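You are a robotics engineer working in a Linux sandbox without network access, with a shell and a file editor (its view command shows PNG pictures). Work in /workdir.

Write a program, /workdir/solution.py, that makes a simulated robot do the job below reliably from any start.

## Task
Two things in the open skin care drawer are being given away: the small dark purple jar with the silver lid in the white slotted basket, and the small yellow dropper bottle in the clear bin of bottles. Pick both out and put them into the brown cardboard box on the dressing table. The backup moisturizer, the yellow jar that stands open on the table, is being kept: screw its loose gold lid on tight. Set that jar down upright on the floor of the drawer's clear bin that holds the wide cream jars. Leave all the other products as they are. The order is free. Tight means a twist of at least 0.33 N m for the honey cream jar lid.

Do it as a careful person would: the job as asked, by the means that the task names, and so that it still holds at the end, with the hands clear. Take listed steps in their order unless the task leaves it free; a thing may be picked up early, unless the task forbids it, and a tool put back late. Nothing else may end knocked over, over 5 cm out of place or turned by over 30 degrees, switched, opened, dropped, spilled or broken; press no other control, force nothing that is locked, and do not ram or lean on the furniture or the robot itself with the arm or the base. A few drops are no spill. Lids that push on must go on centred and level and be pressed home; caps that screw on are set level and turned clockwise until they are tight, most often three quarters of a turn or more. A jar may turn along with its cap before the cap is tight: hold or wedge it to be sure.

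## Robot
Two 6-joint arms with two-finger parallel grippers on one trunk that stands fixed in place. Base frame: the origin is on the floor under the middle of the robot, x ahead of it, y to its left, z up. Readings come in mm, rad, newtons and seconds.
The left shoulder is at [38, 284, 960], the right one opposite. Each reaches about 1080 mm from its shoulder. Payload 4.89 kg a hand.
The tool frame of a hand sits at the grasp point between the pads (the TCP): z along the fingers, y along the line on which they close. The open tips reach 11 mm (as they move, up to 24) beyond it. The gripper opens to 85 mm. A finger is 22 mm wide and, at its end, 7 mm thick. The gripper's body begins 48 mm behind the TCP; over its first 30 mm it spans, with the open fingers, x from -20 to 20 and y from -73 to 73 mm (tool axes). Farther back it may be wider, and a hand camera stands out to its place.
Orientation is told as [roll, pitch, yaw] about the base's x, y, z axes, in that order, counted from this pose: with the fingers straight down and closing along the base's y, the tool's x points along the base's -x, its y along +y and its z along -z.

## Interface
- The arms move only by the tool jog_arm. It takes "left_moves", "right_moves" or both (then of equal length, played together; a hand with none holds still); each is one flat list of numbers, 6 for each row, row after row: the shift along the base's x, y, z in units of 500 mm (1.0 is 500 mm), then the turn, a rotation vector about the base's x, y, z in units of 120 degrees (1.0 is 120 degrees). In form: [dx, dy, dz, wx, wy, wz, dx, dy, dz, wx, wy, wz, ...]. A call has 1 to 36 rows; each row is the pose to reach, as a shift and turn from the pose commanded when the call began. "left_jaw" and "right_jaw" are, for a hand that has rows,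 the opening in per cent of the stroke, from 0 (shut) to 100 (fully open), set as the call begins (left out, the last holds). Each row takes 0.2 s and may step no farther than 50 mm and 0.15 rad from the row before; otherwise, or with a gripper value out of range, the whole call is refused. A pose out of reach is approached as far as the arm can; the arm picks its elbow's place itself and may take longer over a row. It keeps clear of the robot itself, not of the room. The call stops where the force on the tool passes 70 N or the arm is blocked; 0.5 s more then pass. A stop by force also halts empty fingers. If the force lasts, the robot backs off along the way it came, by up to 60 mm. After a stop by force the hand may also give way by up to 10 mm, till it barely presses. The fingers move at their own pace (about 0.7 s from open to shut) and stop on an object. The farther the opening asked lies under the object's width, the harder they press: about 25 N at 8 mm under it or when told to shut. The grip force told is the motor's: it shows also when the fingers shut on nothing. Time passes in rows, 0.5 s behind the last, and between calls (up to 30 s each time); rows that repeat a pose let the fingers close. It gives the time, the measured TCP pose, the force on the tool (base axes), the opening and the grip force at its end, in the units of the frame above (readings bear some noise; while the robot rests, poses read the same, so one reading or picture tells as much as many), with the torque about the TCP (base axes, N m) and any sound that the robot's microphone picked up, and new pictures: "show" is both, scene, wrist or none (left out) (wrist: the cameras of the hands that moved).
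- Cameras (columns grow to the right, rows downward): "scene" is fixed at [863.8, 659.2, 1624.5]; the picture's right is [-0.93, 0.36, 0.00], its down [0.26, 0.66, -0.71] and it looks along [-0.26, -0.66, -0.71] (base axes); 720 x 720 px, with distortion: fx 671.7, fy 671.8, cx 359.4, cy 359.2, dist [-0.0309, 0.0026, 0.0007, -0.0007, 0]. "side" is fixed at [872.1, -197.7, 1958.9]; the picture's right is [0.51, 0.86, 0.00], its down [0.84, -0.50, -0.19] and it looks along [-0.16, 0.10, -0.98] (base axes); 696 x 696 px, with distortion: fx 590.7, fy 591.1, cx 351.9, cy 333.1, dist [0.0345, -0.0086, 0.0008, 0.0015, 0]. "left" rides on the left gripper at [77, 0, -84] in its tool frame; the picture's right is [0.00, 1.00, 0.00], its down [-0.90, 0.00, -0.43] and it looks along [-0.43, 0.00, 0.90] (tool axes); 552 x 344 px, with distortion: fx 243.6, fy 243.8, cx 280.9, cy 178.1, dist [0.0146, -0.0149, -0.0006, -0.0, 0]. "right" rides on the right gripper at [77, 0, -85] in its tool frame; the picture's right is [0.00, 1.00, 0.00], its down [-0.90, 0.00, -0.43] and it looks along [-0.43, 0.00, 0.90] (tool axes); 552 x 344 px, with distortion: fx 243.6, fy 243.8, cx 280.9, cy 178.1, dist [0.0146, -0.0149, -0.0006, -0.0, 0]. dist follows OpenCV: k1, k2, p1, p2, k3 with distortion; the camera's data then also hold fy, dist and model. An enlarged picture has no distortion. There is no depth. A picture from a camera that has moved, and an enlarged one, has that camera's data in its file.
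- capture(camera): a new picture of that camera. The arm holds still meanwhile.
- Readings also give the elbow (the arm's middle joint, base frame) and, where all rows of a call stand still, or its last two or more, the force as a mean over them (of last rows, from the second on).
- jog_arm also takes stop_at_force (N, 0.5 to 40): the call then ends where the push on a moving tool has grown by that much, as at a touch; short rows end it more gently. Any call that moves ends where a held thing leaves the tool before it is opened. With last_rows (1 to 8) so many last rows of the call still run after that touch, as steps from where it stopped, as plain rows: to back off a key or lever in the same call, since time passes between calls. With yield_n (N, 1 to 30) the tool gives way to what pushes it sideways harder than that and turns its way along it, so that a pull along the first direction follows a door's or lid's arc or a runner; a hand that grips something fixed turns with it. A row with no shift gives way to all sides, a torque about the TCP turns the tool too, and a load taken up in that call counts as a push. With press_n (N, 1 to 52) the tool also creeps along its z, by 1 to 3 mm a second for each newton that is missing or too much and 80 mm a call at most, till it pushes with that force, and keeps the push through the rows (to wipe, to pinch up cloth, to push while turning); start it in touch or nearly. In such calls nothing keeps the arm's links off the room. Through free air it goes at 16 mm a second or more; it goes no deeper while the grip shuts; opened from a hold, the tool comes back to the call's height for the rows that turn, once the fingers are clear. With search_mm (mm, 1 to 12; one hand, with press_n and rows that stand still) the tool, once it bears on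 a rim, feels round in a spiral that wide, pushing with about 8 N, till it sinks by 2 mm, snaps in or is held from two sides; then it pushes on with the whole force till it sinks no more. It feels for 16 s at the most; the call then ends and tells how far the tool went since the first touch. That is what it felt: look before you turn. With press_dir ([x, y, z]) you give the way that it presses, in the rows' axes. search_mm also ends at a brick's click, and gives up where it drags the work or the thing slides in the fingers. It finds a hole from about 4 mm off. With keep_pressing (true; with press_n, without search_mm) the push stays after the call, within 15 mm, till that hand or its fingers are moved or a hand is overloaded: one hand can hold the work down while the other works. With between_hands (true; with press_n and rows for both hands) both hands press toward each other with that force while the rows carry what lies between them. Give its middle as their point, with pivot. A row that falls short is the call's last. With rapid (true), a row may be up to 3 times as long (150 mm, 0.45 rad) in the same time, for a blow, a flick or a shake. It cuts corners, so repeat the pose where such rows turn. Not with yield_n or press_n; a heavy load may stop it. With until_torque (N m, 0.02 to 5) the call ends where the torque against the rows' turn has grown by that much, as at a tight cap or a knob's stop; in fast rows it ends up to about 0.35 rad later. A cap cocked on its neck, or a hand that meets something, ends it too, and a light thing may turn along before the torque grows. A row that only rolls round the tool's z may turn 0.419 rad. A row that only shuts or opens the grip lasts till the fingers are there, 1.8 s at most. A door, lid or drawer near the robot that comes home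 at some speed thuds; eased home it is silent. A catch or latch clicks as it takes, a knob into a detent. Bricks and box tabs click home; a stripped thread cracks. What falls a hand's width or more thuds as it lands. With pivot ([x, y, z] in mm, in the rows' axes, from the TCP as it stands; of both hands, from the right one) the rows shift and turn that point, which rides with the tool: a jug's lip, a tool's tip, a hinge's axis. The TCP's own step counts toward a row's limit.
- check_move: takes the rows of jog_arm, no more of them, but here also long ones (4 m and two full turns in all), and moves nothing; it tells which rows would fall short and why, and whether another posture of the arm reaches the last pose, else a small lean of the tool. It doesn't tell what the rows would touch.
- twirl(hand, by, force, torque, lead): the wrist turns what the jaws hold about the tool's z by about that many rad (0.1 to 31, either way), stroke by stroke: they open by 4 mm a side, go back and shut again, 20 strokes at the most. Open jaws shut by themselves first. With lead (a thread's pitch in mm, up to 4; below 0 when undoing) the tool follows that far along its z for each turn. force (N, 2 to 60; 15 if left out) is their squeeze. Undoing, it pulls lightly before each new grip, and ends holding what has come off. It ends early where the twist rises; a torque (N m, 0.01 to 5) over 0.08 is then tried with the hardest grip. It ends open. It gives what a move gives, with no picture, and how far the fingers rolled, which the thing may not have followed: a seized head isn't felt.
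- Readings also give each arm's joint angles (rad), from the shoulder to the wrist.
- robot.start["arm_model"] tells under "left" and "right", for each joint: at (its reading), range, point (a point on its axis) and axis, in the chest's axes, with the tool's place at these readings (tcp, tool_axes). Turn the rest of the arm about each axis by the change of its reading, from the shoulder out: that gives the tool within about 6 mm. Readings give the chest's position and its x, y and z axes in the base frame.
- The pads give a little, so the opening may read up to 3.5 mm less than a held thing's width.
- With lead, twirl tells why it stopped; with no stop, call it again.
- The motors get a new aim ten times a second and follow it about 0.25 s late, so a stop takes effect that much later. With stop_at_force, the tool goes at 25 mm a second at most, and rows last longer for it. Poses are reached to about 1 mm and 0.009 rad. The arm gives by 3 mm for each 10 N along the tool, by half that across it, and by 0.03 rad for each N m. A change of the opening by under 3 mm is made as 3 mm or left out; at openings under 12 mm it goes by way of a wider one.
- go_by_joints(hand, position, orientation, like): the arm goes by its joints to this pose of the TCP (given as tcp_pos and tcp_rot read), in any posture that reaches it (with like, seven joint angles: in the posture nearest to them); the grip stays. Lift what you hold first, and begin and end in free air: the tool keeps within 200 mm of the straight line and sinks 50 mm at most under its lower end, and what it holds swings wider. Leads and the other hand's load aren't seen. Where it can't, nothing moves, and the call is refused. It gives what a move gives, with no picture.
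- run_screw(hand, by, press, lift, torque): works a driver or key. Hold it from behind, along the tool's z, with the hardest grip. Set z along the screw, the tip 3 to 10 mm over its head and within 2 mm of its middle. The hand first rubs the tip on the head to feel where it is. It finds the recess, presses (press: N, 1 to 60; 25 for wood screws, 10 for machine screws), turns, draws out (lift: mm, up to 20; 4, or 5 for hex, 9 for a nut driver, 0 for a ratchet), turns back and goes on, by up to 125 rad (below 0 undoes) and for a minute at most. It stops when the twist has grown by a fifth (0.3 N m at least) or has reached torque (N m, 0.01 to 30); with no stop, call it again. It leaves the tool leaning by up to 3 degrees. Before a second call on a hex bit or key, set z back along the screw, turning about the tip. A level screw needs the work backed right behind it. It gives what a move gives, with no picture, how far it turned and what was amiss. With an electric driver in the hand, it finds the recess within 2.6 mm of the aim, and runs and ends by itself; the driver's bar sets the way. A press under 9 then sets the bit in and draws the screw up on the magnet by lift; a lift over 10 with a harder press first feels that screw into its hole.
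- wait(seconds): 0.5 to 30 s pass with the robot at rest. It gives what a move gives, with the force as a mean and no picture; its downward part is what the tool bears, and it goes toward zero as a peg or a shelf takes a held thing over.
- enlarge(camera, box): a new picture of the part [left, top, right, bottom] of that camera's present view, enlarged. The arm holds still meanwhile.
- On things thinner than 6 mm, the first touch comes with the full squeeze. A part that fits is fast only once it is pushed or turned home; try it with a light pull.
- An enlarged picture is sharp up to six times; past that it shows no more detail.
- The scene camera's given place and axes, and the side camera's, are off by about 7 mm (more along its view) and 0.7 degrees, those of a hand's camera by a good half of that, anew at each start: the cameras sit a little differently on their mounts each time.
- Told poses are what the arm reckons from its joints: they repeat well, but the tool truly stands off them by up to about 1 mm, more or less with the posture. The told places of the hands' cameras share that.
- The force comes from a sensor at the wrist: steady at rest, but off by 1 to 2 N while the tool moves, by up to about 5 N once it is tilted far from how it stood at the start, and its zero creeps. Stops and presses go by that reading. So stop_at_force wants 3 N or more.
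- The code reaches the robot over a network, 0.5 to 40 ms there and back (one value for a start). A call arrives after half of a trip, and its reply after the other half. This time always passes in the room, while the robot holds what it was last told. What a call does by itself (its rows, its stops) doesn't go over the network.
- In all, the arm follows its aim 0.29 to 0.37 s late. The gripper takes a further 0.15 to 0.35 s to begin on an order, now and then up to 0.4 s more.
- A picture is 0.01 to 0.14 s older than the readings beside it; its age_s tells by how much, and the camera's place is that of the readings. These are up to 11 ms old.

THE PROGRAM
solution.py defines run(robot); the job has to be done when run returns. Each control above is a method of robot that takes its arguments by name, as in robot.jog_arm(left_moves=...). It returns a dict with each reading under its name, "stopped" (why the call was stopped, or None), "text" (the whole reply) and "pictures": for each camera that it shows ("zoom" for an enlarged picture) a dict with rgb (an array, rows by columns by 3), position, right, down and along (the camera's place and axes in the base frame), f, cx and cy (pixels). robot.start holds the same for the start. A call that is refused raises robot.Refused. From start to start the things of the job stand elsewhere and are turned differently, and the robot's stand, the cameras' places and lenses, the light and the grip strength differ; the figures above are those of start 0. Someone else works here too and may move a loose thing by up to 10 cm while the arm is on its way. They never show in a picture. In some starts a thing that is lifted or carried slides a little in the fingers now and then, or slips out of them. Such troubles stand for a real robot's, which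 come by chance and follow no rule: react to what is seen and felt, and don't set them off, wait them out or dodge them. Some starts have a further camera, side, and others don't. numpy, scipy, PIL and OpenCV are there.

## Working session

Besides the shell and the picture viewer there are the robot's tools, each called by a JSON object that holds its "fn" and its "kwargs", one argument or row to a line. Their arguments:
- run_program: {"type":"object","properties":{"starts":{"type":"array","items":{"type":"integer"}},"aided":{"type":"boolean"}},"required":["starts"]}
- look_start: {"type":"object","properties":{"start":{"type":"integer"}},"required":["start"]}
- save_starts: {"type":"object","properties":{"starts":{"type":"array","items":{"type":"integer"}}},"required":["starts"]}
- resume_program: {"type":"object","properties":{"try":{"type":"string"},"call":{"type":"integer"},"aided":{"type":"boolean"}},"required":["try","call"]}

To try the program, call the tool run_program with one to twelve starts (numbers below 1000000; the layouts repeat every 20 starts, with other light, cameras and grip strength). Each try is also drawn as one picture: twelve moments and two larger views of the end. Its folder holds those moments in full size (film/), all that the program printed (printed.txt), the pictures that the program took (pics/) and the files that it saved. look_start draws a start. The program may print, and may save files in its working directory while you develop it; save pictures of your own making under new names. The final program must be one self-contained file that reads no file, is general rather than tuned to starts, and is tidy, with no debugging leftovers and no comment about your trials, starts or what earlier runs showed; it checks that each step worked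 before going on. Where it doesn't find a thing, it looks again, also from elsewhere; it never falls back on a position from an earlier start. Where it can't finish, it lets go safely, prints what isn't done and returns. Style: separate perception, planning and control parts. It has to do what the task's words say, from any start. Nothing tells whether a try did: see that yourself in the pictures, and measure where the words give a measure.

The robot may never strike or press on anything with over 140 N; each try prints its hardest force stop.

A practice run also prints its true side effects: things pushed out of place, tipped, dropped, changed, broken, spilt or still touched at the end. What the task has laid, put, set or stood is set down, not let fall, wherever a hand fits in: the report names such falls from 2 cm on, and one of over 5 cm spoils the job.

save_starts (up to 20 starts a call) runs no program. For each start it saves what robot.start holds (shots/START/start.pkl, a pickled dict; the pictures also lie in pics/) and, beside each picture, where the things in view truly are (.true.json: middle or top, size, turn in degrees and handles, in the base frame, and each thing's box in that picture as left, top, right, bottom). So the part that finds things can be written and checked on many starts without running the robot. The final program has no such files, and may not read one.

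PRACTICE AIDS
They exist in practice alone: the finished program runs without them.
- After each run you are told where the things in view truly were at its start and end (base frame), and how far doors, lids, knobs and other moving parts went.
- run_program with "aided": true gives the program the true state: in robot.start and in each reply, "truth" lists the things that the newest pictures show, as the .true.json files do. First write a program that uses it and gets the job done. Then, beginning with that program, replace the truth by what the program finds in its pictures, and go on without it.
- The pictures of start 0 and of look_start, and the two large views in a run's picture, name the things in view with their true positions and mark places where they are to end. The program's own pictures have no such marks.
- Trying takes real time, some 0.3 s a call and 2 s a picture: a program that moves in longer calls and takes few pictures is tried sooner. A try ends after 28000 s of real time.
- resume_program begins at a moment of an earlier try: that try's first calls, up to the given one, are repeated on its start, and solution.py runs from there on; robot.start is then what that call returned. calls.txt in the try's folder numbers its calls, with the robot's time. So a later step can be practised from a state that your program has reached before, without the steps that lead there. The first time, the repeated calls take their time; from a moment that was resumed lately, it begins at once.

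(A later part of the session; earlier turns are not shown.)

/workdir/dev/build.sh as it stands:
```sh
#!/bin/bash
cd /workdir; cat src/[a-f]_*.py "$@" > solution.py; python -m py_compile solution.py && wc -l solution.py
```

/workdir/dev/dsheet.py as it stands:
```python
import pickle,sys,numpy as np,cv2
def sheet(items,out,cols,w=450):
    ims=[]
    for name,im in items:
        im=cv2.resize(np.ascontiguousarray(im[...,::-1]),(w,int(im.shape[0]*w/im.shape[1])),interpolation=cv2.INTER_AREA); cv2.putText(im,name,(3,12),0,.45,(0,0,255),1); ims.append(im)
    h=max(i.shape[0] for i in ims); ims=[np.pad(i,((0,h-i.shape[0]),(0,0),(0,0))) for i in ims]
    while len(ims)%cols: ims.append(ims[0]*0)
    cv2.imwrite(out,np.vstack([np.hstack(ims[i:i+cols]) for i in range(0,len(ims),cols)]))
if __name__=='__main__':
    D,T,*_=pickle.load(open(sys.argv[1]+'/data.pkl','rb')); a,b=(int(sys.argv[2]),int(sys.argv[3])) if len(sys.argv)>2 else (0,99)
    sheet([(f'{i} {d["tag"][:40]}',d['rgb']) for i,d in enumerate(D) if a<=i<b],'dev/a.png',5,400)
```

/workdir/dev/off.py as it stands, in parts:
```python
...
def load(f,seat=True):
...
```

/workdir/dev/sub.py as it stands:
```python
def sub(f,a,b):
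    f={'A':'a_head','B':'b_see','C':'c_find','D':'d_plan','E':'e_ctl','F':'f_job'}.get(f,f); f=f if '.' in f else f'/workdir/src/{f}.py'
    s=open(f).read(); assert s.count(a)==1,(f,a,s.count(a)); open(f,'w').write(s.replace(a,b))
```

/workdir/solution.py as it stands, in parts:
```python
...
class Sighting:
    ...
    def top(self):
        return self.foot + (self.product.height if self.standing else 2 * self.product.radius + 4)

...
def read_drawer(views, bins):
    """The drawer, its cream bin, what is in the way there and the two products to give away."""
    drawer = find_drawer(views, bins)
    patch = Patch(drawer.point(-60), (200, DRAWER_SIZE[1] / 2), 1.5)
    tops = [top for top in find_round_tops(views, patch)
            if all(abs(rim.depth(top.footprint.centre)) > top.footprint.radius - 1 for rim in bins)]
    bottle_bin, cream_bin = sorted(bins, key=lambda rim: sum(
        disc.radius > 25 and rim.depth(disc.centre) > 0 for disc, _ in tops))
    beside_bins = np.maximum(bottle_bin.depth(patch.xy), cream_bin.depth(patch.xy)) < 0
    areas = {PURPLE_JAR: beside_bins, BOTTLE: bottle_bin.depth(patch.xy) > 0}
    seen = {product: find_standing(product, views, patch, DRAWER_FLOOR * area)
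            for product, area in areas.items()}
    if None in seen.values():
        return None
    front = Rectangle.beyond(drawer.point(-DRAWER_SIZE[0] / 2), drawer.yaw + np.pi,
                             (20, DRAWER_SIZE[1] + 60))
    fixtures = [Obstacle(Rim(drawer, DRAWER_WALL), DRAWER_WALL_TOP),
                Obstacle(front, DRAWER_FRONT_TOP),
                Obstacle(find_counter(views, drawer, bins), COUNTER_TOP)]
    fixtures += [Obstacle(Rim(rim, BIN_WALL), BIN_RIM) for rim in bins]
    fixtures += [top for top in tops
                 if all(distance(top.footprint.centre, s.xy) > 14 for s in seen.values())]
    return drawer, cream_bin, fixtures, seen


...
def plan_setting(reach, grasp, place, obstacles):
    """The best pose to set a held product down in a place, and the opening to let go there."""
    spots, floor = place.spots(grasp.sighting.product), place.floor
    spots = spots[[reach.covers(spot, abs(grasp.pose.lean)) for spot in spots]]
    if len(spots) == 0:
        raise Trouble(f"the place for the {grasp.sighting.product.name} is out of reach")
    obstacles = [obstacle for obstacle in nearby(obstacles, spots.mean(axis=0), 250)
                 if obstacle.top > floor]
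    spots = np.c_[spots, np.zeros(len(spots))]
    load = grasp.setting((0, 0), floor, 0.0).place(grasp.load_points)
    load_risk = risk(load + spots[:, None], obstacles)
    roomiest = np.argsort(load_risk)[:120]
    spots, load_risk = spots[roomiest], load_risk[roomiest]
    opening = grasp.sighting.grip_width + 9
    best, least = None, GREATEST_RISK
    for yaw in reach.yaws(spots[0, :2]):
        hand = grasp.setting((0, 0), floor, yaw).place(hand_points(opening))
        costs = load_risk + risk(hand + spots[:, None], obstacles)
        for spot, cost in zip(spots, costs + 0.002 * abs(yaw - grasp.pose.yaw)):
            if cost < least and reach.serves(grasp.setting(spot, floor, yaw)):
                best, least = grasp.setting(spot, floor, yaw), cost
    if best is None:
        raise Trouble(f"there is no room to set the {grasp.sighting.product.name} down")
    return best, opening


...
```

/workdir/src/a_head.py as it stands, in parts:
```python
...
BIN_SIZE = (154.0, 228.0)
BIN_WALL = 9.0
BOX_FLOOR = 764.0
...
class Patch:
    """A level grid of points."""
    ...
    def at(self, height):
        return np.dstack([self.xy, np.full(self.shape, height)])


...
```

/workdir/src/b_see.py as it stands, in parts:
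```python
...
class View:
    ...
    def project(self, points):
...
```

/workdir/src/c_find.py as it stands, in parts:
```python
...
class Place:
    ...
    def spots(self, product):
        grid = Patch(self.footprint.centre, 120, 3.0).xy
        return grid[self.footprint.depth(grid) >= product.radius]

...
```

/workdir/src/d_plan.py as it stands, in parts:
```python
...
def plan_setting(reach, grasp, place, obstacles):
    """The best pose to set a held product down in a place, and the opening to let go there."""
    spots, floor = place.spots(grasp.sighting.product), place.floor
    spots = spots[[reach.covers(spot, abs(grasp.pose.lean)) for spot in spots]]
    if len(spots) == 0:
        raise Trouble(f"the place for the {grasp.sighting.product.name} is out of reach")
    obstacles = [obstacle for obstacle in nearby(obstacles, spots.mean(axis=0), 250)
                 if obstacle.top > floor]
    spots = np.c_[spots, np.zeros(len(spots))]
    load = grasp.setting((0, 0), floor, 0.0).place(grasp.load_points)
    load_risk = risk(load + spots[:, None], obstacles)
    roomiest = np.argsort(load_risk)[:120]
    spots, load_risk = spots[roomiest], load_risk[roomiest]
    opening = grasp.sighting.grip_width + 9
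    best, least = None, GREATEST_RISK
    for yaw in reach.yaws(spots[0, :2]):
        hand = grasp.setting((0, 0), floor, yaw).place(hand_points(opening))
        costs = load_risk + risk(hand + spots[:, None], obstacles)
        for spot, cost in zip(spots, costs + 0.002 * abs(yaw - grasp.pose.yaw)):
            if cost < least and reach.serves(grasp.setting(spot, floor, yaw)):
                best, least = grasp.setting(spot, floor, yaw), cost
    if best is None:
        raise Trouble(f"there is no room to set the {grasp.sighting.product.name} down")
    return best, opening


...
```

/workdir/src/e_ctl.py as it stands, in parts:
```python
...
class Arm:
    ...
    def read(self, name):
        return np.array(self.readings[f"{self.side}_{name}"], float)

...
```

```bash
cd /workdir && cat src/f_job.py; cat dev/tail.py; cat dev/t18.py; cat dev/t12.py; cat dev/off.py
```

```text
# ======================================================================================
# The job
# ======================================================================================

ATTEMPTS = 6
TIGHT_TWIST = 0.5

# Where a survey looks, relative to its middle, and with which yaw and lean of the hand.
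TABLE_STATIONS = (((-40, 200), 0.0, -0.1), ((0, 150), -1.5, -0.25), ((0, -170), -1.5, 0.2),
                  ((-20, -100), 0.0, 0.3), ((0, 50), 1.5, 0.15))
DRAWER_STATIONS = (((0, 0), -1.5, -0.25), ((0, 0), 0.0, 0.2), ((0, 0), 1.5, -0.25),
                   ((0, 0), 2.6, 0.2))
SURVEY_SHIFTS = ((0, 0), (-60, 70), (40, -90))


class Job:
    def __init__(self, robot):
        readings = dict(robot.start)
        self.left, self.right = Arm(robot, "left", readings), Arm(robot, "right", readings)
        self.site = self.workplace = None

    # ---- sharing the room between the arms ----

    def other(self, arm):
        return self.right if arm is self.left else self.left

    def skyline(self, without=None):
        return self.site.skyline(without) if self.site else []

    def park(self, arm):
        if distance(arm.pose.position, arm.rest.position) > 20:
            arm.travel(arm.rest, self.skyline())

    def recover(self, trouble):
        """Says what went wrong, and puts what a hand still holds back where it came from."""
        print(f"Trouble: {trouble}.")
        for arm in (self.left, self.right):
            grasp = arm.grasp
            if grasp:
                with suppress(Trouble):
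                    arm.travel(grasp.pose, self.skyline(grasp.sighting.product))
                    arm.feel(grasp.pose.raised(-10))
                arm.set_opening(grasp.opening)
                self.note(grasp.sighting, arm)

    # ---- looking ----

    def look_from(self, arm, poses):
        self.park(self.other(arm))
        views = []
        for pose in poses:
            arm.travel(pose, self.skyline())
            views.append(arm.look())
        return views

    def look_over(self, arm, middle, stations, span):
        return self.look_from(arm, [
            viewpoint(arm.reach, np.append(middle + offset, 780), yaw, lean, span, 0.3)
            for offset, yaw, lean in stations])

    def survey_table(self):
        views = []
        for shift in SURVEY_SHIFTS:
            middle = self.right.reach.base[:2] + [740, 170] + shift
            views += self.look_over(self.right, middle, TABLE_STATIONS, 380)
            self.right.eye.calibrate(views)
            found = read_table(views, middle)
            if found:
                return found
        raise Trouble("the box, the open jar or its lid is not to be seen on the table")

    def survey_drawer(self):
        for shift in SURVEY_SHIFTS:
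            middle = self.left.reach.base[:2] + [580, -100] + shift
            views = self.look_over(self.left, middle, DRAWER_STATIONS[:3], 420)
            self.left.eye.calibrate(views)
            bins = find_bins(views, Patch(middle, 160, 2.0), np.arange(-0.12, 0.121, 0.02))
            if bins is None:
                continue
            middle = (bins[0].centre + bins[1].centre) / 2
            views += self.look_over(self.left, middle + [0, -35], DRAWER_STATIONS[::-1], 320)
            self.left.eye.calibrate(views)
            bins = find_bins(views, Patch(middle, 20, 1.0),
                             bins[0].yaw + np.linspace(-0.05, 0.05, 21))
            found = bins and read_drawer(views, bins)
            if found:
                return found
        raise Trouble("the bins, the purple jar or the bottle are not to be seen in the drawer")

    def note(self, sighting, arm, foot=None):
        """Records that a product was last at a hand."""
        self.site.seen[sighting.product] = replace(sighting, xy=arm.pose.xy,
                                                   foot=foot or sighting.foot)

    def follow_box(self, views):
        """Keeps the box's place up to date."""
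        box = self.site.box
        box.footprint = find_box(views, Patch(box.footprint.centre, 230, 3.0)) or box.footprint

    def search(self, product):
        """Looks for a product all over the table, and then in the drawer."""
        zones = ((self.right, self.site.bare.patch.centre, TABLE_STATIONS, TABLE_SPAN),
                 (self.left, self.site.drawer.point(-60), DRAWER_STATIONS, (200, 220)))
        for arm, middle, stations, span in zones:
            views = self.look_over(arm, middle, stations, 340)
            if arm is self.right:
                self.follow_box(views)
            found = self.site.find(product, views, Patch(middle, span, 2.0))
            if found:
                self.site.seen[product] = found
                return
        raise Trouble(f"the {product.name} is not to be seen")

    def locate(self, product, wanted):
        """A close, fresh sighting and the arm that took it: the wanted one, if it reaches."""
        for lost in (False, True):
            if lost:
                self.search(product)
            for _ in range(3):
                near = self.site.seen[product].xy
                lean = 0.0 if self.site.drawer.depth(near) > 0 else 0.4
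                arm = wanted if wanted.reach.covers(near, lean) else self.other(wanted)
                views = self.look_from(arm, close_viewpoints(arm.reach, near, arm.pose.yaw))
                if self.site.box.footprint.depth(near) > 0:
                    self.follow_box(views)
                found = self.site.find(product, views, Patch(near, 130, 1.5))
                if found is None:
                    break
                self.site.seen[product] = found
                if distance(found.xy, near) < 20:
                    return arm, found
        raise Trouble(f"the {product.name} cannot be made out from close by")

    # ---- moving products ----

    def pick(self, arm, grasp):
        sighting = grasp.sighting
        in_plain_view = sighting.standing and self.site.drawer.depth(sighting.xy) < 0
        arm.pick(grasp, self.skyline(),
                 lambda view: not in_plain_view or still_there(sighting, view))

    def carry(self, arm, sighting, place):
        product = sighting.product
        obstacles = self.site.obstacles(without=product)
        grasp = plan_grasp(arm.reach, sighting, obstacles)
        setting, opening = plan_setting(arm.reach, grasp, place, obstacles)
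        self.pick(arm, grasp)
        try:
            arm.set_down(setting, self.skyline(without=product))
            arm.set_opening(opening)
        finally:
            self.note(sighting, arm, place.floor)

    def deliver(self, product, wanted, place):
        """Brings a product to a place that the wanted arm serves, by way of the table if only
        the other arm reaches it. Returns the sighting that shows it there."""
        troubles = 0
        for _ in range(2 * ATTEMPTS):
            arm, sighting = self.locate(product, wanted)
            if place.holds(sighting):
                return sighting
            try:
                reaches = (self.left.reach, self.right.reach)
                self.carry(arm, sighting,
                           place if arm is wanted else plan_relay(self.site, product, reaches))
            except Trouble as trouble:
                self.recover(trouble)
                troubles += 1
                if troubles == ATTEMPTS:
                    break
                if place is self.site.box:
                    self.follow_box(self.look_over(self.right, place.footprint.centre,
                                                   DRAWER_STATIONS[:3], 380))
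        raise Trouble(f"the {product.name} did not get to its place")

    # ---- closing the jar ----

    def lid_grasp(self):
        """An upright grasp of the lid for the right hand; the lid is moved first if need be."""
        for _ in range(3):
            arm, lid = self.locate(LID, self.right)
            grasp = plan_grasp(arm.reach, lid, self.site.obstacles(without=LID))
            if arm is self.right and grasp.pose.lean == 0 and lid.foot < TABLE_TOP + 10:
                return grasp
            self.carry(arm, lid, plan_relay(self.site, LID, (arm.reach, self.right.reach)))
        raise Trouble("the lid cannot be gripped squarely")

    def thread_lid(self):
        """Sets the lid level on the jar and turns it with a light press until it has caught."""
        arm = self.right
        if self.site.seen[LID].foot > TABLE_TOP + 10:
            self.lid_grasp()
        self.workplace = plan_workplace(self.site, (self.left.reach, self.right.reach))
        jar = self.deliver(OPEN_JAR, self.right, self.workplace)
        grasp = self.lid_grasp()
        yaw = arm.reach.middle_yaw(jar.xy) + 2.3
        seat = grasp.setting(jar.xy, TABLE_TOP + LID_SEAT, yaw)
        self.pick(arm, grasp)
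        try:
            arm.set_down(seat, self.skyline(without=LID))
            touch = arm.pose.z
            if touch > seat.z + 2:
                arm.follow([arm.pose], settle=2, press_n=8, search_mm=5)
            arm.follow([arm.pose.but(yaw=yaw - 5.0)], press_n=7, until_torque=0.3)
            if arm.pose.z > max(seat.z + 2, touch - 1.5):
                raise Trouble("the lid did not go down onto its thread")
        finally:
            self.note(grasp.sighting, arm, TABLE_TOP + LID_SEAT)
        arm.set_opening(grasp.opening)
        self.site.seen[CLOSED_JAR] = replace(jar, product=CLOSED_JAR)
        del self.site.seen[LID], self.site.seen[OPEN_JAR]

    def twist_tight(self, jar):
        """Turns the held jar's lid stroke by stroke with the left hand until it is tight."""
        arm, opening, yaw = self.left, LID.grip_width + 12, self.right.pose.yaw
        start = Pose(jar.xy, jar.foot + LID_SEAT + tip_reach(LID.grip_width), yaw + 0.6)
        arm.set_opening(opening)
        arm.move(start.raised(200), start.raised(40))
        for _ in range(8):
            if arm.feel(start, force=6.0):
                raise Trouble("the fingers met something beside the lid")
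            arm.grip(LID.grip_width)
            at_rest = arm.read("wrist_torque")[2]
            stop = arm.follow([start.but(yaw=yaw - 0.6)], turn=0.04, until_torque=TIGHT_TWIST)
            twist = arm.read("wrist_torque")[2] - at_rest
            arm.set_opening(opening)
            if (stop and "torque" in stop) or twist > 0.9 * TIGHT_TWIST:
                return
        raise Trouble("the lid does not get tight")

    def tighten_lid(self):
        jar, holder = self.deliver(CLOSED_JAR, self.right, self.workplace), self.right
        hold = side_hold(jar.xy, self.site.table)
        before = hold.but(xy=hold.xy - 90 * heading(hold.yaw))
        way_in = (before.but(z=930, lean=0), before.raised(110), before)
        holder.set_opening(FULL_OPENING)
        holder.move(*way_in)
        try:
            if holder.feel(hold, force=6.0):
                raise Trouble("the fingers met something beside the jar")
            holder.grip(CLOSED_JAR.grip_width)
            self.twist_tight(jar)
        finally:
            self.park(self.left)
            holder.set_opening(FULL_OPENING)
            holder.move(*way_in[::-1])

    # ---- the steps ----

    def persist(self, step):
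        for _ in range(ATTEMPTS - 1):
            try:
                return step()
            except Trouble as trouble:
                self.recover(trouble)
        return step()

    def keep_moisturizer(self):
        self.persist(self.thread_lid)
        self.persist(self.tighten_lid)
        self.deliver(CLOSED_JAR, self.left, self.site.cream_bin)

    def give_away(self, product):
        self.deliver(product, self.right, self.site.box)

    def do(self):
        """Does what it can, and returns what is not done."""
        steps = {"closing the yellow jar and storing it in the cream bin": self.keep_moisturizer,
                 "putting the purple jar into the box": lambda: self.give_away(PURPLE_JAR),
                 "putting the dropper bottle into the box": lambda: self.give_away(BOTTLE)}
        undone = list(steps)
        try:
            self.site = assemble_site(self.survey_table(), self.survey_drawer())
        except Trouble as trouble:
            self.recover(trouble)
            steps = {}
        for name, step in steps.items():
            try:
                step()
                undone.remove(name)
            except Trouble as trouble:
                self.recover(trouble)
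        for arm in (self.left, self.right):
            with suppress(Trouble):
                self.park(arm)
        return undone


def run(robot):
    undone = Job(robot).do()
    print("Not done: " + "; ".join(undone) + "." if undone else "The job is done.")


# ---------------- development only ----------------
import pickle, time, traceback
np.set_printoptions(suppress=True, precision=2, linewidth=200, legacy='1.25')
NAMES = {"open jar": "honey cream jar", "closed jar": "honey cream jar", "gold lid": "honey cream jar lid",
         "purple jar": "retinol cream jar", "yellow dropper bottle": "glow oil bottle"}
_run = run
def run(robot):
    LOG = open('log.txt', 'w'); D = []; T = {t['name']: t for t in robot.start.get('truth', [])}; last = {}; jobs = []
    def log(*a): print(*a, file=LOG, flush=True)
    globals()['log'] = log
    class Proxy:
        start, Refused = robot.start, robot.Refused
        n = 0
        def __getattr__(self, k):
            f = getattr(robot, k)
            def g(**kw):
                r = f(**kw); Proxy.n += 1; last['r'] = r
                T.update({t['name']: t for t in r.get('truth', [])})
                return r
            return g
    jog, look, rec, init = Arm.jog, Arm.look, Job.recover, Job.__init__
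    def jog2(self, origin, poses, **o):
        try: return jog(self, origin, poses, **o)
        finally:
            p = self.pose; r = last['r']
            extra = [l[:150] for l in r['text'].split('\n') if l and not l.startswith(('left', 'right', 'chest', 'time'))]
            log(Proxy.n, r.get('time'), self.side, len(poses), {k: round(v, 2) for k, v in o.items()}, p.position, np.array([p.yaw, p.lean, p.roll]), 'miss %.1f' % distance(p.position, poses[-1].position), 'w', self.width, 'g', self.read('grasp_force'), 'F', self.read('wrist_force'), 'T', self.read('wrist_torque'), *extra)
    def look2(self):
        v = look(self); r = last['r']; import sys
        f = sys._getframe(1); tags = []
        while f and len(tags) < 4:
            if f.f_code.co_name not in ('<lambda>', '<listcomp>'): tags.append(f.f_code.co_name)
            f = f.f_back
        v.index = len(D)
        D.append(dict(r['pictures'][self.side], tag='/'.join(t for t in tags if t not in ('look_from', 'look_over')), side=self.side, tcp=(self.pose.position, self.pose.rotation), width=self.width,
                      blocks=hand_blocks(self.width), truth={t['name']: t for t in r.get('truth', [])}, T={k: T[k] for k in set(NAMES.values()) | {'give-away box'} if k in T}))
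        log(Proxy.n, '  PIC', v.index, D[-1]['tag'])
        return v
    def rec2(self, t): log('TROUBLE', t); print('@', Proxy.n, 'pic', len(D), end=' '); return rec(self, t)
    def init2(self, r): init(self, r); jobs.append(self)
    Arm.jog, Arm.look, Job.recover, Job.__init__ = jog2, look2, rec2, init2
    def wrap(name, show):
        f = globals()[name]
        def g(*a, **k):
            t = time.process_time(); r = f(*a, **k); log('   ', name, '%.1fs' % (time.process_time() - t), show(r, *a)); return r
        globals()[name] = g
    def sight(r, product, views, *a):
        if r is None: return f'{product.name} None'
        t = T.get(NAMES[product.name]); e = '' if t is None else f"err {r.xy - t['centre'][:2]} dz {r.foot - t['foot_top_z'][0]:.0f} tilt {t.get('tilt')}"
        return f'{product.name} pics {[v.index for v in views]} {r.xy} foot {r.foot} across {r.across} {e}'
    wrap('find_standing', sight); wrap('find_fallen', sight)
    wrap('still_there', lambda r, s, v: f'{s.product.name} {r} score {refine(s, [v], 3, 0)[0]:.2f}')
    def slid(r, g, pose, v):
        s = g.sighting; t = T.get(NAMES[s.product.name]); z = s.foot + pose.z - g.pose.z
        sc, f = refine(replace(s, xy=pose.xy, foot=z - 4), [v], 12, 7); h = heading(pose.yaw)
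        return f"{s.product.name} pic {v.index} {r} score {sc:.2f} along {(f.xy - pose.xy) @ h:.1f} dz {f.foot - z:.1f}" + (f" true {(t['centre'][:2] - pose.xy) @ h:.1f} dz {t['foot_top_z'][0] - z:.1f} tilt {t['tilt']}" if t else '')
    wrap('slide_in_fingers', slid)
    wrap('find_box', lambda r, *a: r and f"{r.centre} {np.degrees(r.yaw):.1f} true {T.get('give-away box', {}).get('centre')} {T.get('give-away box', {}).get('yaw')}")
    wrap('best_outline', lambda r, *a: f'{r[0]:.2f} {r[1]} {r[2]:.3f}')
    wrap('find_round_tops', lambda r, *a: len(r))
    wrap('plan_grasp', lambda r, *a: f'{r.pose.position} yaw {r.pose.yaw:.2f} lean {r.pose.lean} opening {r.opening}')
    wrap('plan_setting', lambda r, *a: f'{r[0].position} yaw {r[0].yaw:.2f}')
    wrap('table_place', lambda r, *a: r.footprint.centre)
    try:
        if 'dev_run' in globals(): dev_run(Proxy())
        else: _run(Proxy())
    except Exception: print(traceback.format_exc()[-900:])
    finally:
        eyes = {a.side: vars(a.eye) for a in (jobs[0].left, jobs[0].right)}
        log('eyes', eyes)
        pickle.dump((D, T, eyes), open('data.pkl', 'wb'))
exec(open('/workdir/dev/t14.py').read().split("for f in")[0])
for f in sorted(glob.glob(sys.argv[1])):
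    V,T,e=load(f); o=np.array(T['cream bin'].get('top',T['cream bin'].get('centre'))[:2])
    bins=find_bins(V[5:12],Patch(o+[77,0],20,1.0),np.linspace(-.05,.05,21)); dr,cb,bb,fx,seen=read_drawer(V[5:12],bins)
    s=Sighting(CLOSED_JAR,o+[157,-330],760.); print(f[-2:],[(*np.round(d.centre-o),d.radius,t) for d,t in fx if isinstance(d,Disc) and cb.depth(d.centre)>0 and d.centre[1]>o[1]-50],end=' ')
    g=Grasp(s,Pose(s.xy,s.tip_height+tip_reach(62),-.4),85); q,op=plan_setting(RL,g,Place(cb,733.),fx); r=q.xy-o
    print('->',r,'%.2f'%q.yaw,'true gaps %.1f %.1f %.1f'%(distance(r,(32,21.5))-61,distance(r,(28,80))-57.5,71.5+r[0]-31))
exec(open('/workdir/dev/off.py').read())
_bo=best_outline; BO=[]
def best_outline(*a):
    r=_bo(*a); BO.append('%.2f'%r[0]); return r
def survey(V,e):
    R=V[:5]; Lv=V[5:12]
    e['right'].calibrate(R); a=read_table(R,np.array([800,-250.]))
    e['left'].calibrate(Lv[:3]); bins=find_bins(Lv[:3],Patch((640,320),160,2.0),np.arange(-0.12,0.121,0.02))
    e['left'].calibrate(Lv); bins=find_bins(Lv,Patch((bins[0].centre+bins[1].centre)/2,20,1.0),bins[0].yaw+np.linspace(-.05,.05,21))
    b=read_drawer(Lv,bins)
    return assemble_site(a,b)
def draw(site):
    p=Patch((760,-80),(360,640),1.0); H=np.where(site.bare.depth(p.xy)>0,760.,720.)
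    for f,top in site.obstacles(): H=np.where(f.depth(p.xy)>0,np.maximum(H,top),H)
    return cv2.applyColorMap(np.clip((H-720)*255/190,0,255).astype(np.uint8),cv2.COLORMAP_TURBO)[...,::-1]
if __name__=='__main__':
  it=[]
  for f in sorted(glob.glob(sys.argv[1])):
    V,T,e=load(f,False); o=np.array(T['cream bin'].get('top',T['cream bin'].get('centre'))[:2]); t=time.time(); BO.clear()
    try: site=survey(V,e)
    except Exception as x: print(f,'FAIL',repr(x),BO); continue
    print(f[-8:],'%.0fs'%(time.time()-t),BO,'edge',site.table.point(-300)[0]-o[0],'%.3f'%site.table.yaw,'bin',site.cream_bin.footprint.centre-o,'%.3f'%site.cream_bin.footprint.yaw,'drawer',site.drawer.point(-260)-o,'counter',site.fixtures[2][0].point(-300)-o,'n',len(site.fixtures),'box',site.box.footprint.centre-T[B]['centre'][:2])
    for p,n,vs in((OPEN_JAR,J,V[:5]),(LID,L,V[:5]),(PURPLE_JAR,P,V[5:12]),(BOTTLE,Y,V[5:12])):
        s=site.seen[p]; z=T[n]['foot_top_z'][0]; S=ring_scores(p,vs,Patch(s.xy,2,.5),z+np.arange(-8,9)); print('     ',n,s.xy-T[n]['centre'][:2],s.foot,'dz',peak(S)[0]-8,'%.2f'%S.max(),'tint %.2f'%colour_share(s,vs,p.tint),end=';')
    print(); it.append((f[-7:],draw(site))); pickle.dump((site,o,T),open(f+'/site.pkl','wb')) if 0 else 0
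  sheet(it,'dev/a.png',2,1000)
import pickle,glob,sys,time,numpy as np
np.set_printoptions(suppress=True,precision=2,linewidth=200,legacy='1.25')
for _f in sorted(glob.glob('/workdir/src/[a-d]_*.py')): exec(compile(open(_f).read(),_f,'exec'))
sys.path.insert(0,'/workdir/dev')
from dsheet import sheet
J,L,P,Y,B='honey cream jar','honey cream jar lid','retinol cream jar','glow oil bottle','give-away box'
class TP:
    def __init__(s,t): s.position,s.rotation=t
    def place(s,p): return s.position+p@s.rotation.T
def load(f,seat=True):
    D,T,*E=pickle.load(open(f if f.endswith('pkl') else f+'/data.pkl','rb')); eyes={'left':Eye(),'right':Eye()}; V=[]
    if E and seat:
        for k in eyes: vars(eyes[k]).update(E[0][k])
    for i,d in enumerate(D):
        v=View(d,eyes[d['side']],TP(d['tcp']),d.get('blocks') or hand_blocks(d['width'])); v.tag,v.truth,v.side,v.T,v.index,v.tcp=d['tag'],d['truth'],d['side'],d.get('T'),i,d['tcp'][0]; V.append(v)
    T0={}
    for v in V[:12][::-1]: T0.update(v.truth)
    return V,T0,eyes
```

```bash
cd /workdir && ls runs | tail -20 && python dev/t18.py 'runs/020*' 2>&1 | cut -c1-400; cat dev/t14.py | head -20
```

```text
015_start0
015_start3
016_start3
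017_start3
018_start3
019_start0
019_start32
019_start33
019_start34
019_start40
019_start9
020_start0
020_start21
020_start22
020_start24
020_start25
020_start33
020_start34
020_start9
021_start34
t0 [(27.0, 77.0, 26.5, 780.0), (32.0, 18.0, 29.5, 780.0), (60.0, 100.0, 14.5, 786.0)] -> [-31.  39.] 2.94 true gaps 4.4 14.3 9.5
21 [(29.0, 80.0, 28.0, 780.0), (33.0, 20.0, 31.0, 778.0), (62.0, 101.0, 14.5, 784.0), (-63.0, 100.0, 14.5, 784.0)] -> [-32.    36.62] 3.01 true gaps 4.8 16.5 8.5
22 [(28.0, 79.0, 28.0, 782.0), (32.0, 19.0, 29.5, 780.0), (62.0, 100.0, 13.0, 788.0), (25.0, -23.0, 14.5, 768.0), (22.0, -23.0, 16.0, 750.0)] -> [-30.  38.] 2.96 true gaps 3.2 14.1 10.5
24 [(28.0, 79.0, 28.0, 780.0), (32.0, 19.0, 29.5, 780.0), (62.0, 100.0, 13.0, 786.0), (-62.0, 98.0, 14.5, 786.0)] -> [-30.  36.] 3.01 true gaps 2.7 15.3 10.5
25 [(26.0, 77.0, 26.5, 782.0), (30.0, 20.0, 29.5, 782.0), (-64.0, 100.0, 14.5, 788.0)] -> [-32.  36.] 3.08 true gaps 4.6 16.9 8.5
33 [(28.0, 79.0, 28.0, 780.0), (30.0, 19.0, 29.5, 778.0), (64.0, 103.0, 10.0, 784.0), (-66.0, 100.0, 11.5, 786.0)] -> [-31.  37.] 3.03 true gaps 3.9 15.5 9.5
34 [(27.0, 78.0, 26.5, 780.0), (32.0, 20.0, 29.5, 780.0), (60.0, 101.0, 14.5, 786.0)] -> [-31.  37.] 3.06 true gaps 3.9 15.5 9.5
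t9 [(28.0, 80.0, 28.0, 782.0), (32.0, 20.0, 29.5, 780.0), (18.0, -20.0, 16.0, 750.0), (-64.0, 101.0, 13.0, 786.0)] -> [-30.  39.] 3.04 true gaps 3.4 13.5 10.5
exec(open('/workdir/dev/t12.py').read().split("if __name__")[0])
st=pickle.load(open(glob.glob('shots/0/start.pkl')[0],'rb'))
RL=Reach(np.add(st['chest position'],st['arm_model']['left']['point'][0]),1); RR=Reach(np.add(st['chest position'],st['arm_model']['right']['point'][0]),-1)
def gp(g,obs):
    h=g.place(hand_points(op)); return '%.1f'%min(gaps(h,o).min() for o in obs)
for f in sorted(glob.glob(sys.argv[1])):
    V,T,e=load(f,False); o=np.array(T['cream bin'].get('top',T['cream bin'].get('centre'))[:2]); site=survey(V,e); print(f,o)
    t=time.time()
    w=plan_workplace(site,OPEN_JAR,(RL,RR)); print('  work',w.footprint.centre-o,'relay',plan_relay(site,BOTTLE,(RL,RR)).footprint.centre-o)
    site.seen[CLOSED_JAR]=Sighting(CLOSED_JAR,w.footprint.centre,760.)
    for p,r,place in((PURPLE_JAR,RR,site.box),(PURPLE_JAR,RL,None),(BOTTLE,RR,site.box),(BOTTLE,RL,None),(OPEN_JAR,RR,w),(LID,RR,None),(CLOSED_JAR,RL,site.cream_bin)):
        s=site.seen[p]
        if p is CLOSED_JAR: del site.seen[OPEN_JAR],site.seen[LID]
        if p is PURPLE_JAR and r is RR: cj=site.seen.pop(CLOSED_JAR)
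        if p is LID: site.seen[CLOSED_JAR]=cj
        obs=site.obstacles(p); print('  ',p.name,r.sign,'covers',r.covers(s.xy),end=' ')
        try:
            g=plan_grasp(r,s,obs); op=g.opening; print('yaw %.2f lean %.2f op %d z %.0f gap'%(g.pose.yaw,g.pose.lean,op,g.pose.z),gp(g.pose,obs),end=' ')
            if place:
                q,op=plan_setting(r,g,place,obs); print('-> ',q.xy-(o if place is not site.box else place.footprint.centre),'yaw %.2f gap'%q.yaw,gp(q,obs),'load %.1f'%min(gaps(q.place(g.load_points),ob).min() for ob in obs if ob.top>place.floor),end='')
```

View /workdir/start0/pics/000_left.png

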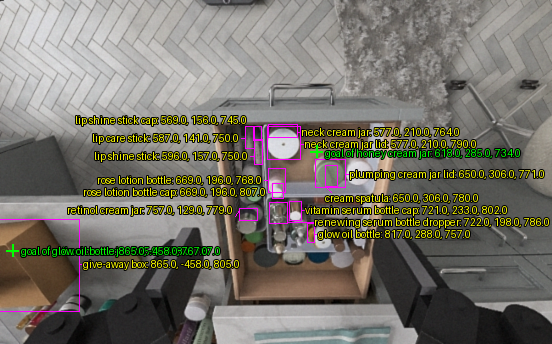

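```bash
cd /workdir && cat > dev/t19.py <<'EOF'
exec(open('/workdir/dev/off.py').read())
it=[]
for f in sys.argv[1:]:
    V,T,e=load(f); o=np.array(T['cream bin'].get('top',T['cream bin'].get('centre'))[:2])
    for v in (V[8],V[10],V[-1]):
        p=Patch(o,(110,150),0.5); px=v.project(p.at(780.))
        it.append((f[-7:]+v.tag[:20],cv2.remap(v.rgb,px,None,cv2.INTER_CUBIC)))
    print({k:(np.round(np.array(t.get('centre',t.get('top'))[:2])-o),t.get('foot_top_z'),t.get('size')) for k,t in T.items() if 'centre' in t and abs(t['centre'][0]-o[0])<80 and abs(t['centre'][1]-o[1])<120})
sheet(it,'dev/a.png',3,600)
EOF
python dev/t19.py runs/020_start0 runs/020_start21
```

```text
{'rose lotion bottle cap': (array([ 51., -89.]), [796.0, 817.0], [21.0, 21.0, 22.0]), 'rose lotion bottle': (array([ 51., -89.]), [733.0, 802.0], [35.0, 35.0, 69.0]), 'neck cream jar lid': (array([-41., -75.]), [782.0, 798.0], [59.0, 59.0, 16.0]), 'cream spatula': (array([32., 21.]), [779.0, 781.0], [10.0, 48.0, 2.0]), 'plumping cream jar lid': (array([32., 21.]), [762.0, 779.0], [60.0, 60.0, 17.0]), 'neck cream jar': (array([-41., -75.]), [733.0, 795.0], [58.0, 57.0, 62.0]), 'barrier cream jar lid': (array([28., 80.]), [767.0, 784.0], [53.0, 53.0, 17.0]), 'barrier cream jar': (array([28., 80.]), [733.0, 780.0], [52.0, 51.0, 47.0]), 'plumping cream jar': (array([32., 21.]), [733.0, 776.0], [58.0, 57.0, 42.0])}
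{'cream bin': (array([0., 0.]), [730.0, 784.0], [227.0, 153.0, 54.0]), 'rose lotion bottle cap': (array([ 51., -89.]), [796.0, 817.0], [21.0, 21.0, 22.0]), 'rose lotion bottle': (array([ 51., -89.]), [733.0, 802.0], [35.0, 35.0, 69.0]), 'neck cream jar lid': (array([-41., -75.]), [782.0, 798.0], [59.0, 59.0, 16.0]), 'cream spatula': (array([32., 21.]), [779.0, 781.0], [10.0, 48.0, 2.0]), 'plumping cream jar lid': (array([32., 21.]), [762.0, 779.0], [60.0, 60.0, 17.0]), 'neck cream jar': (array([-41., -75.]), [733.0, 795.0], [58.0, 57.0, 62.0]), 'barrier cream jar lid': (array([28., 80.]), [767.0, 784.0], [53.0, 53.0, 17.0]), 'barrier cream jar': (array([28., 80.]), [733.0, 780.0], [52.0, 51.0, 47.0]), 'plumping cream jar': (array([32., 21.]), [733.0, 776.0], [58.0, 57.0, 42.0])}
```

View /workdir/dev/a.png

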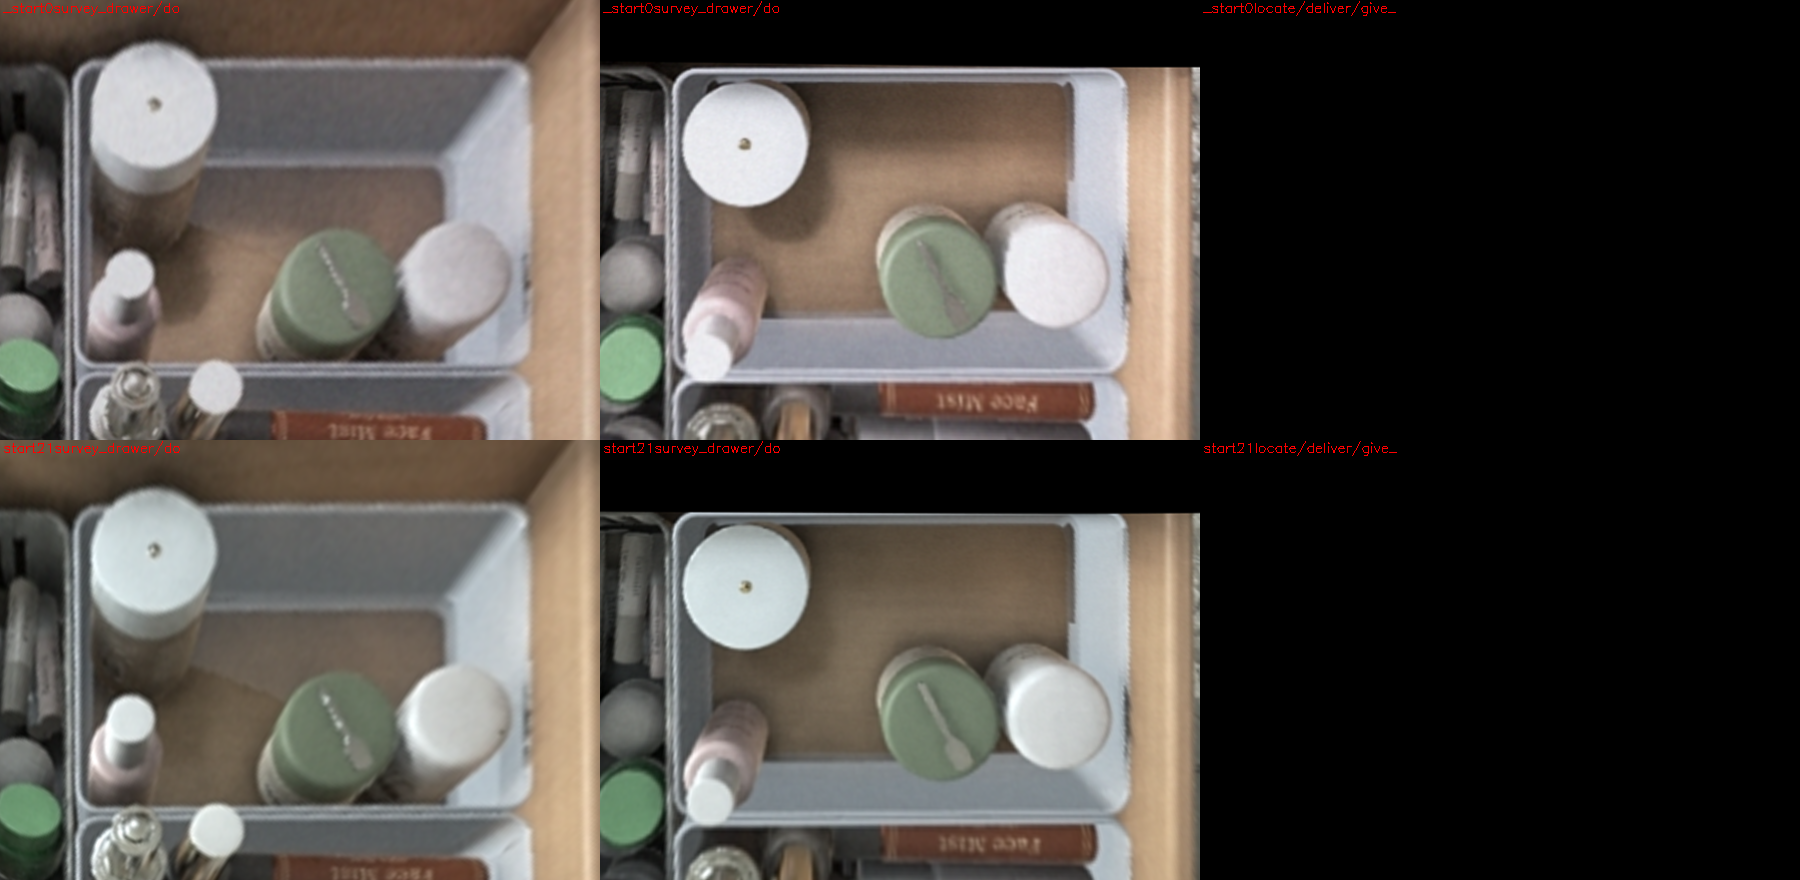

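```bash
cd /workdir && cat > /tmp/e.py <<'EOF'
exec(open('dev/sub.py').read())
sub('C','> top.footprint.radius - 1 for rim in bins)]','> top.footprint.radius + 2 for rim in bins)]')
sub('D','opening = grasp.sighting.grip_width + 9','opening = grasp.sighting.grip_width + 8')
EOF
python /tmp/e.py && python dev/t18.py 'runs/020*' 2>&1 | cut -c1-400 && dev/build.sh dev/tail.py && wc -l solution.py
```

```text
t0 [(27.0, 77.0, 26.5, 780.0), (32.0, 18.0, 29.5, 780.0)] -> [-31.  39.] 2.94 true gaps 4.4 14.3 9.5
21 [(29.0, 80.0, 28.0, 780.0), (33.0, 20.0, 31.0, 778.0)] -> [-32.    39.62] 3.16 true gaps 5.5 14.8 8.5
22 [(28.0, 79.0, 28.0, 782.0), (32.0, 19.0, 29.5, 780.0), (25.0, -23.0, 14.5, 768.0), (22.0, -23.0, 16.0, 750.0)] -> [-30.  38.] 2.96 true gaps 3.2 14.1 10.5
24 [(28.0, 79.0, 28.0, 780.0), (32.0, 19.0, 29.5, 780.0)] -> [-30.  39.] 3.16 true gaps 3.4 13.5 10.5
25 [(26.0, 77.0, 26.5, 782.0), (30.0, 20.0, 29.5, 782.0)] -> [-32.  39.] 3.05 true gaps 5.3 15.2 8.5
33 [(28.0, 79.0, 28.0, 780.0), (30.0, 19.0, 29.5, 778.0)] -> [-31.  37.] 3.04 true gaps 3.9 15.5 9.5
34 [(27.0, 78.0, 26.5, 780.0), (32.0, 20.0, 29.5, 780.0)] -> [-31.  40.] 3.06 true gaps 4.7 13.8 9.5
t9 [(28.0, 80.0, 28.0, 782.0), (32.0, 20.0, 29.5, 780.0), (18.0, -20.0, 16.0, 750.0)] -> [-30.  39.] 3.04 true gaps 3.4 13.5 10.5
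1487 solution.py
1487 solution.py
```

```bash
cd /workdir && cat > /tmp/e.py <<'EOF'
exec(open('dev/sub.py').read())
sub('A','BIN_WALL = 9.0','BIN_WALL = 6.0')
sub('C','grid = Patch(self.footprint.centre, 120, 3.0).xy','grid = Patch(self.footprint.centre, 120, 2.0).xy')
sub('D','roomiest = np.argsort(load_risk)[:120]','roomiest = np.argsort(load_risk)[:200]')
EOF
python /tmp/e.py && time python dev/t18.py 'runs/020*' 2>&1 | cut -c1-400 && dev/build.sh dev/tail.py
```

```text
t0 [(27.0, 77.0, 26.5, 780.0), (32.0, 18.0, 29.5, 780.0)] -> [-33.  38.] 2.94 true gaps 6.1 16.6 7.5
21 [(29.0, 80.0, 28.0, 780.0), (33.0, 20.0, 31.0, 778.0)] -> [-33.    38.62] 3.17 true gaps 6.2 16.2 7.5
22 [(28.0, 79.0, 28.0, 782.0), (32.0, 19.0, 29.5, 780.0), (25.0, -23.0, 14.5, 768.0), (22.0, -23.0, 16.0, 750.0)] -> [-32.  37.] 2.96 true gaps 4.9 16.3 8.5
24 [(28.0, 79.0, 28.0, 780.0), (32.0, 19.0, 29.5, 780.0)] -> [-32.  38.] 3.16 true gaps 5.1 15.7 8.5
25 [(26.0, 77.0, 26.5, 782.0), (30.0, 20.0, 29.5, 782.0)] -> [-34.  36.] 3.05 true gaps 6.6 18.5 6.5
33 [(28.0, 79.0, 28.0, 780.0), (30.0, 19.0, 29.5, 778.0)] -> [-33.  37.] 3.04 true gaps 5.8 17.1 7.5
34 [(27.0, 78.0, 26.5, 780.0), (32.0, 20.0, 29.5, 780.0)] -> [-33.  37.] 3.06 true gaps 5.8 17.1 7.5
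t9 [(28.0, 80.0, 28.0, 782.0), (32.0, 20.0, 29.5, 780.0), (18.0, -20.0, 16.0, 750.0)] -> [-32.  38.] 3.03 true gaps 5.1 15.7 8.5
1487 solution.py
real	1m1.533s
user	1m0.059s
sys	0m1.729s
```

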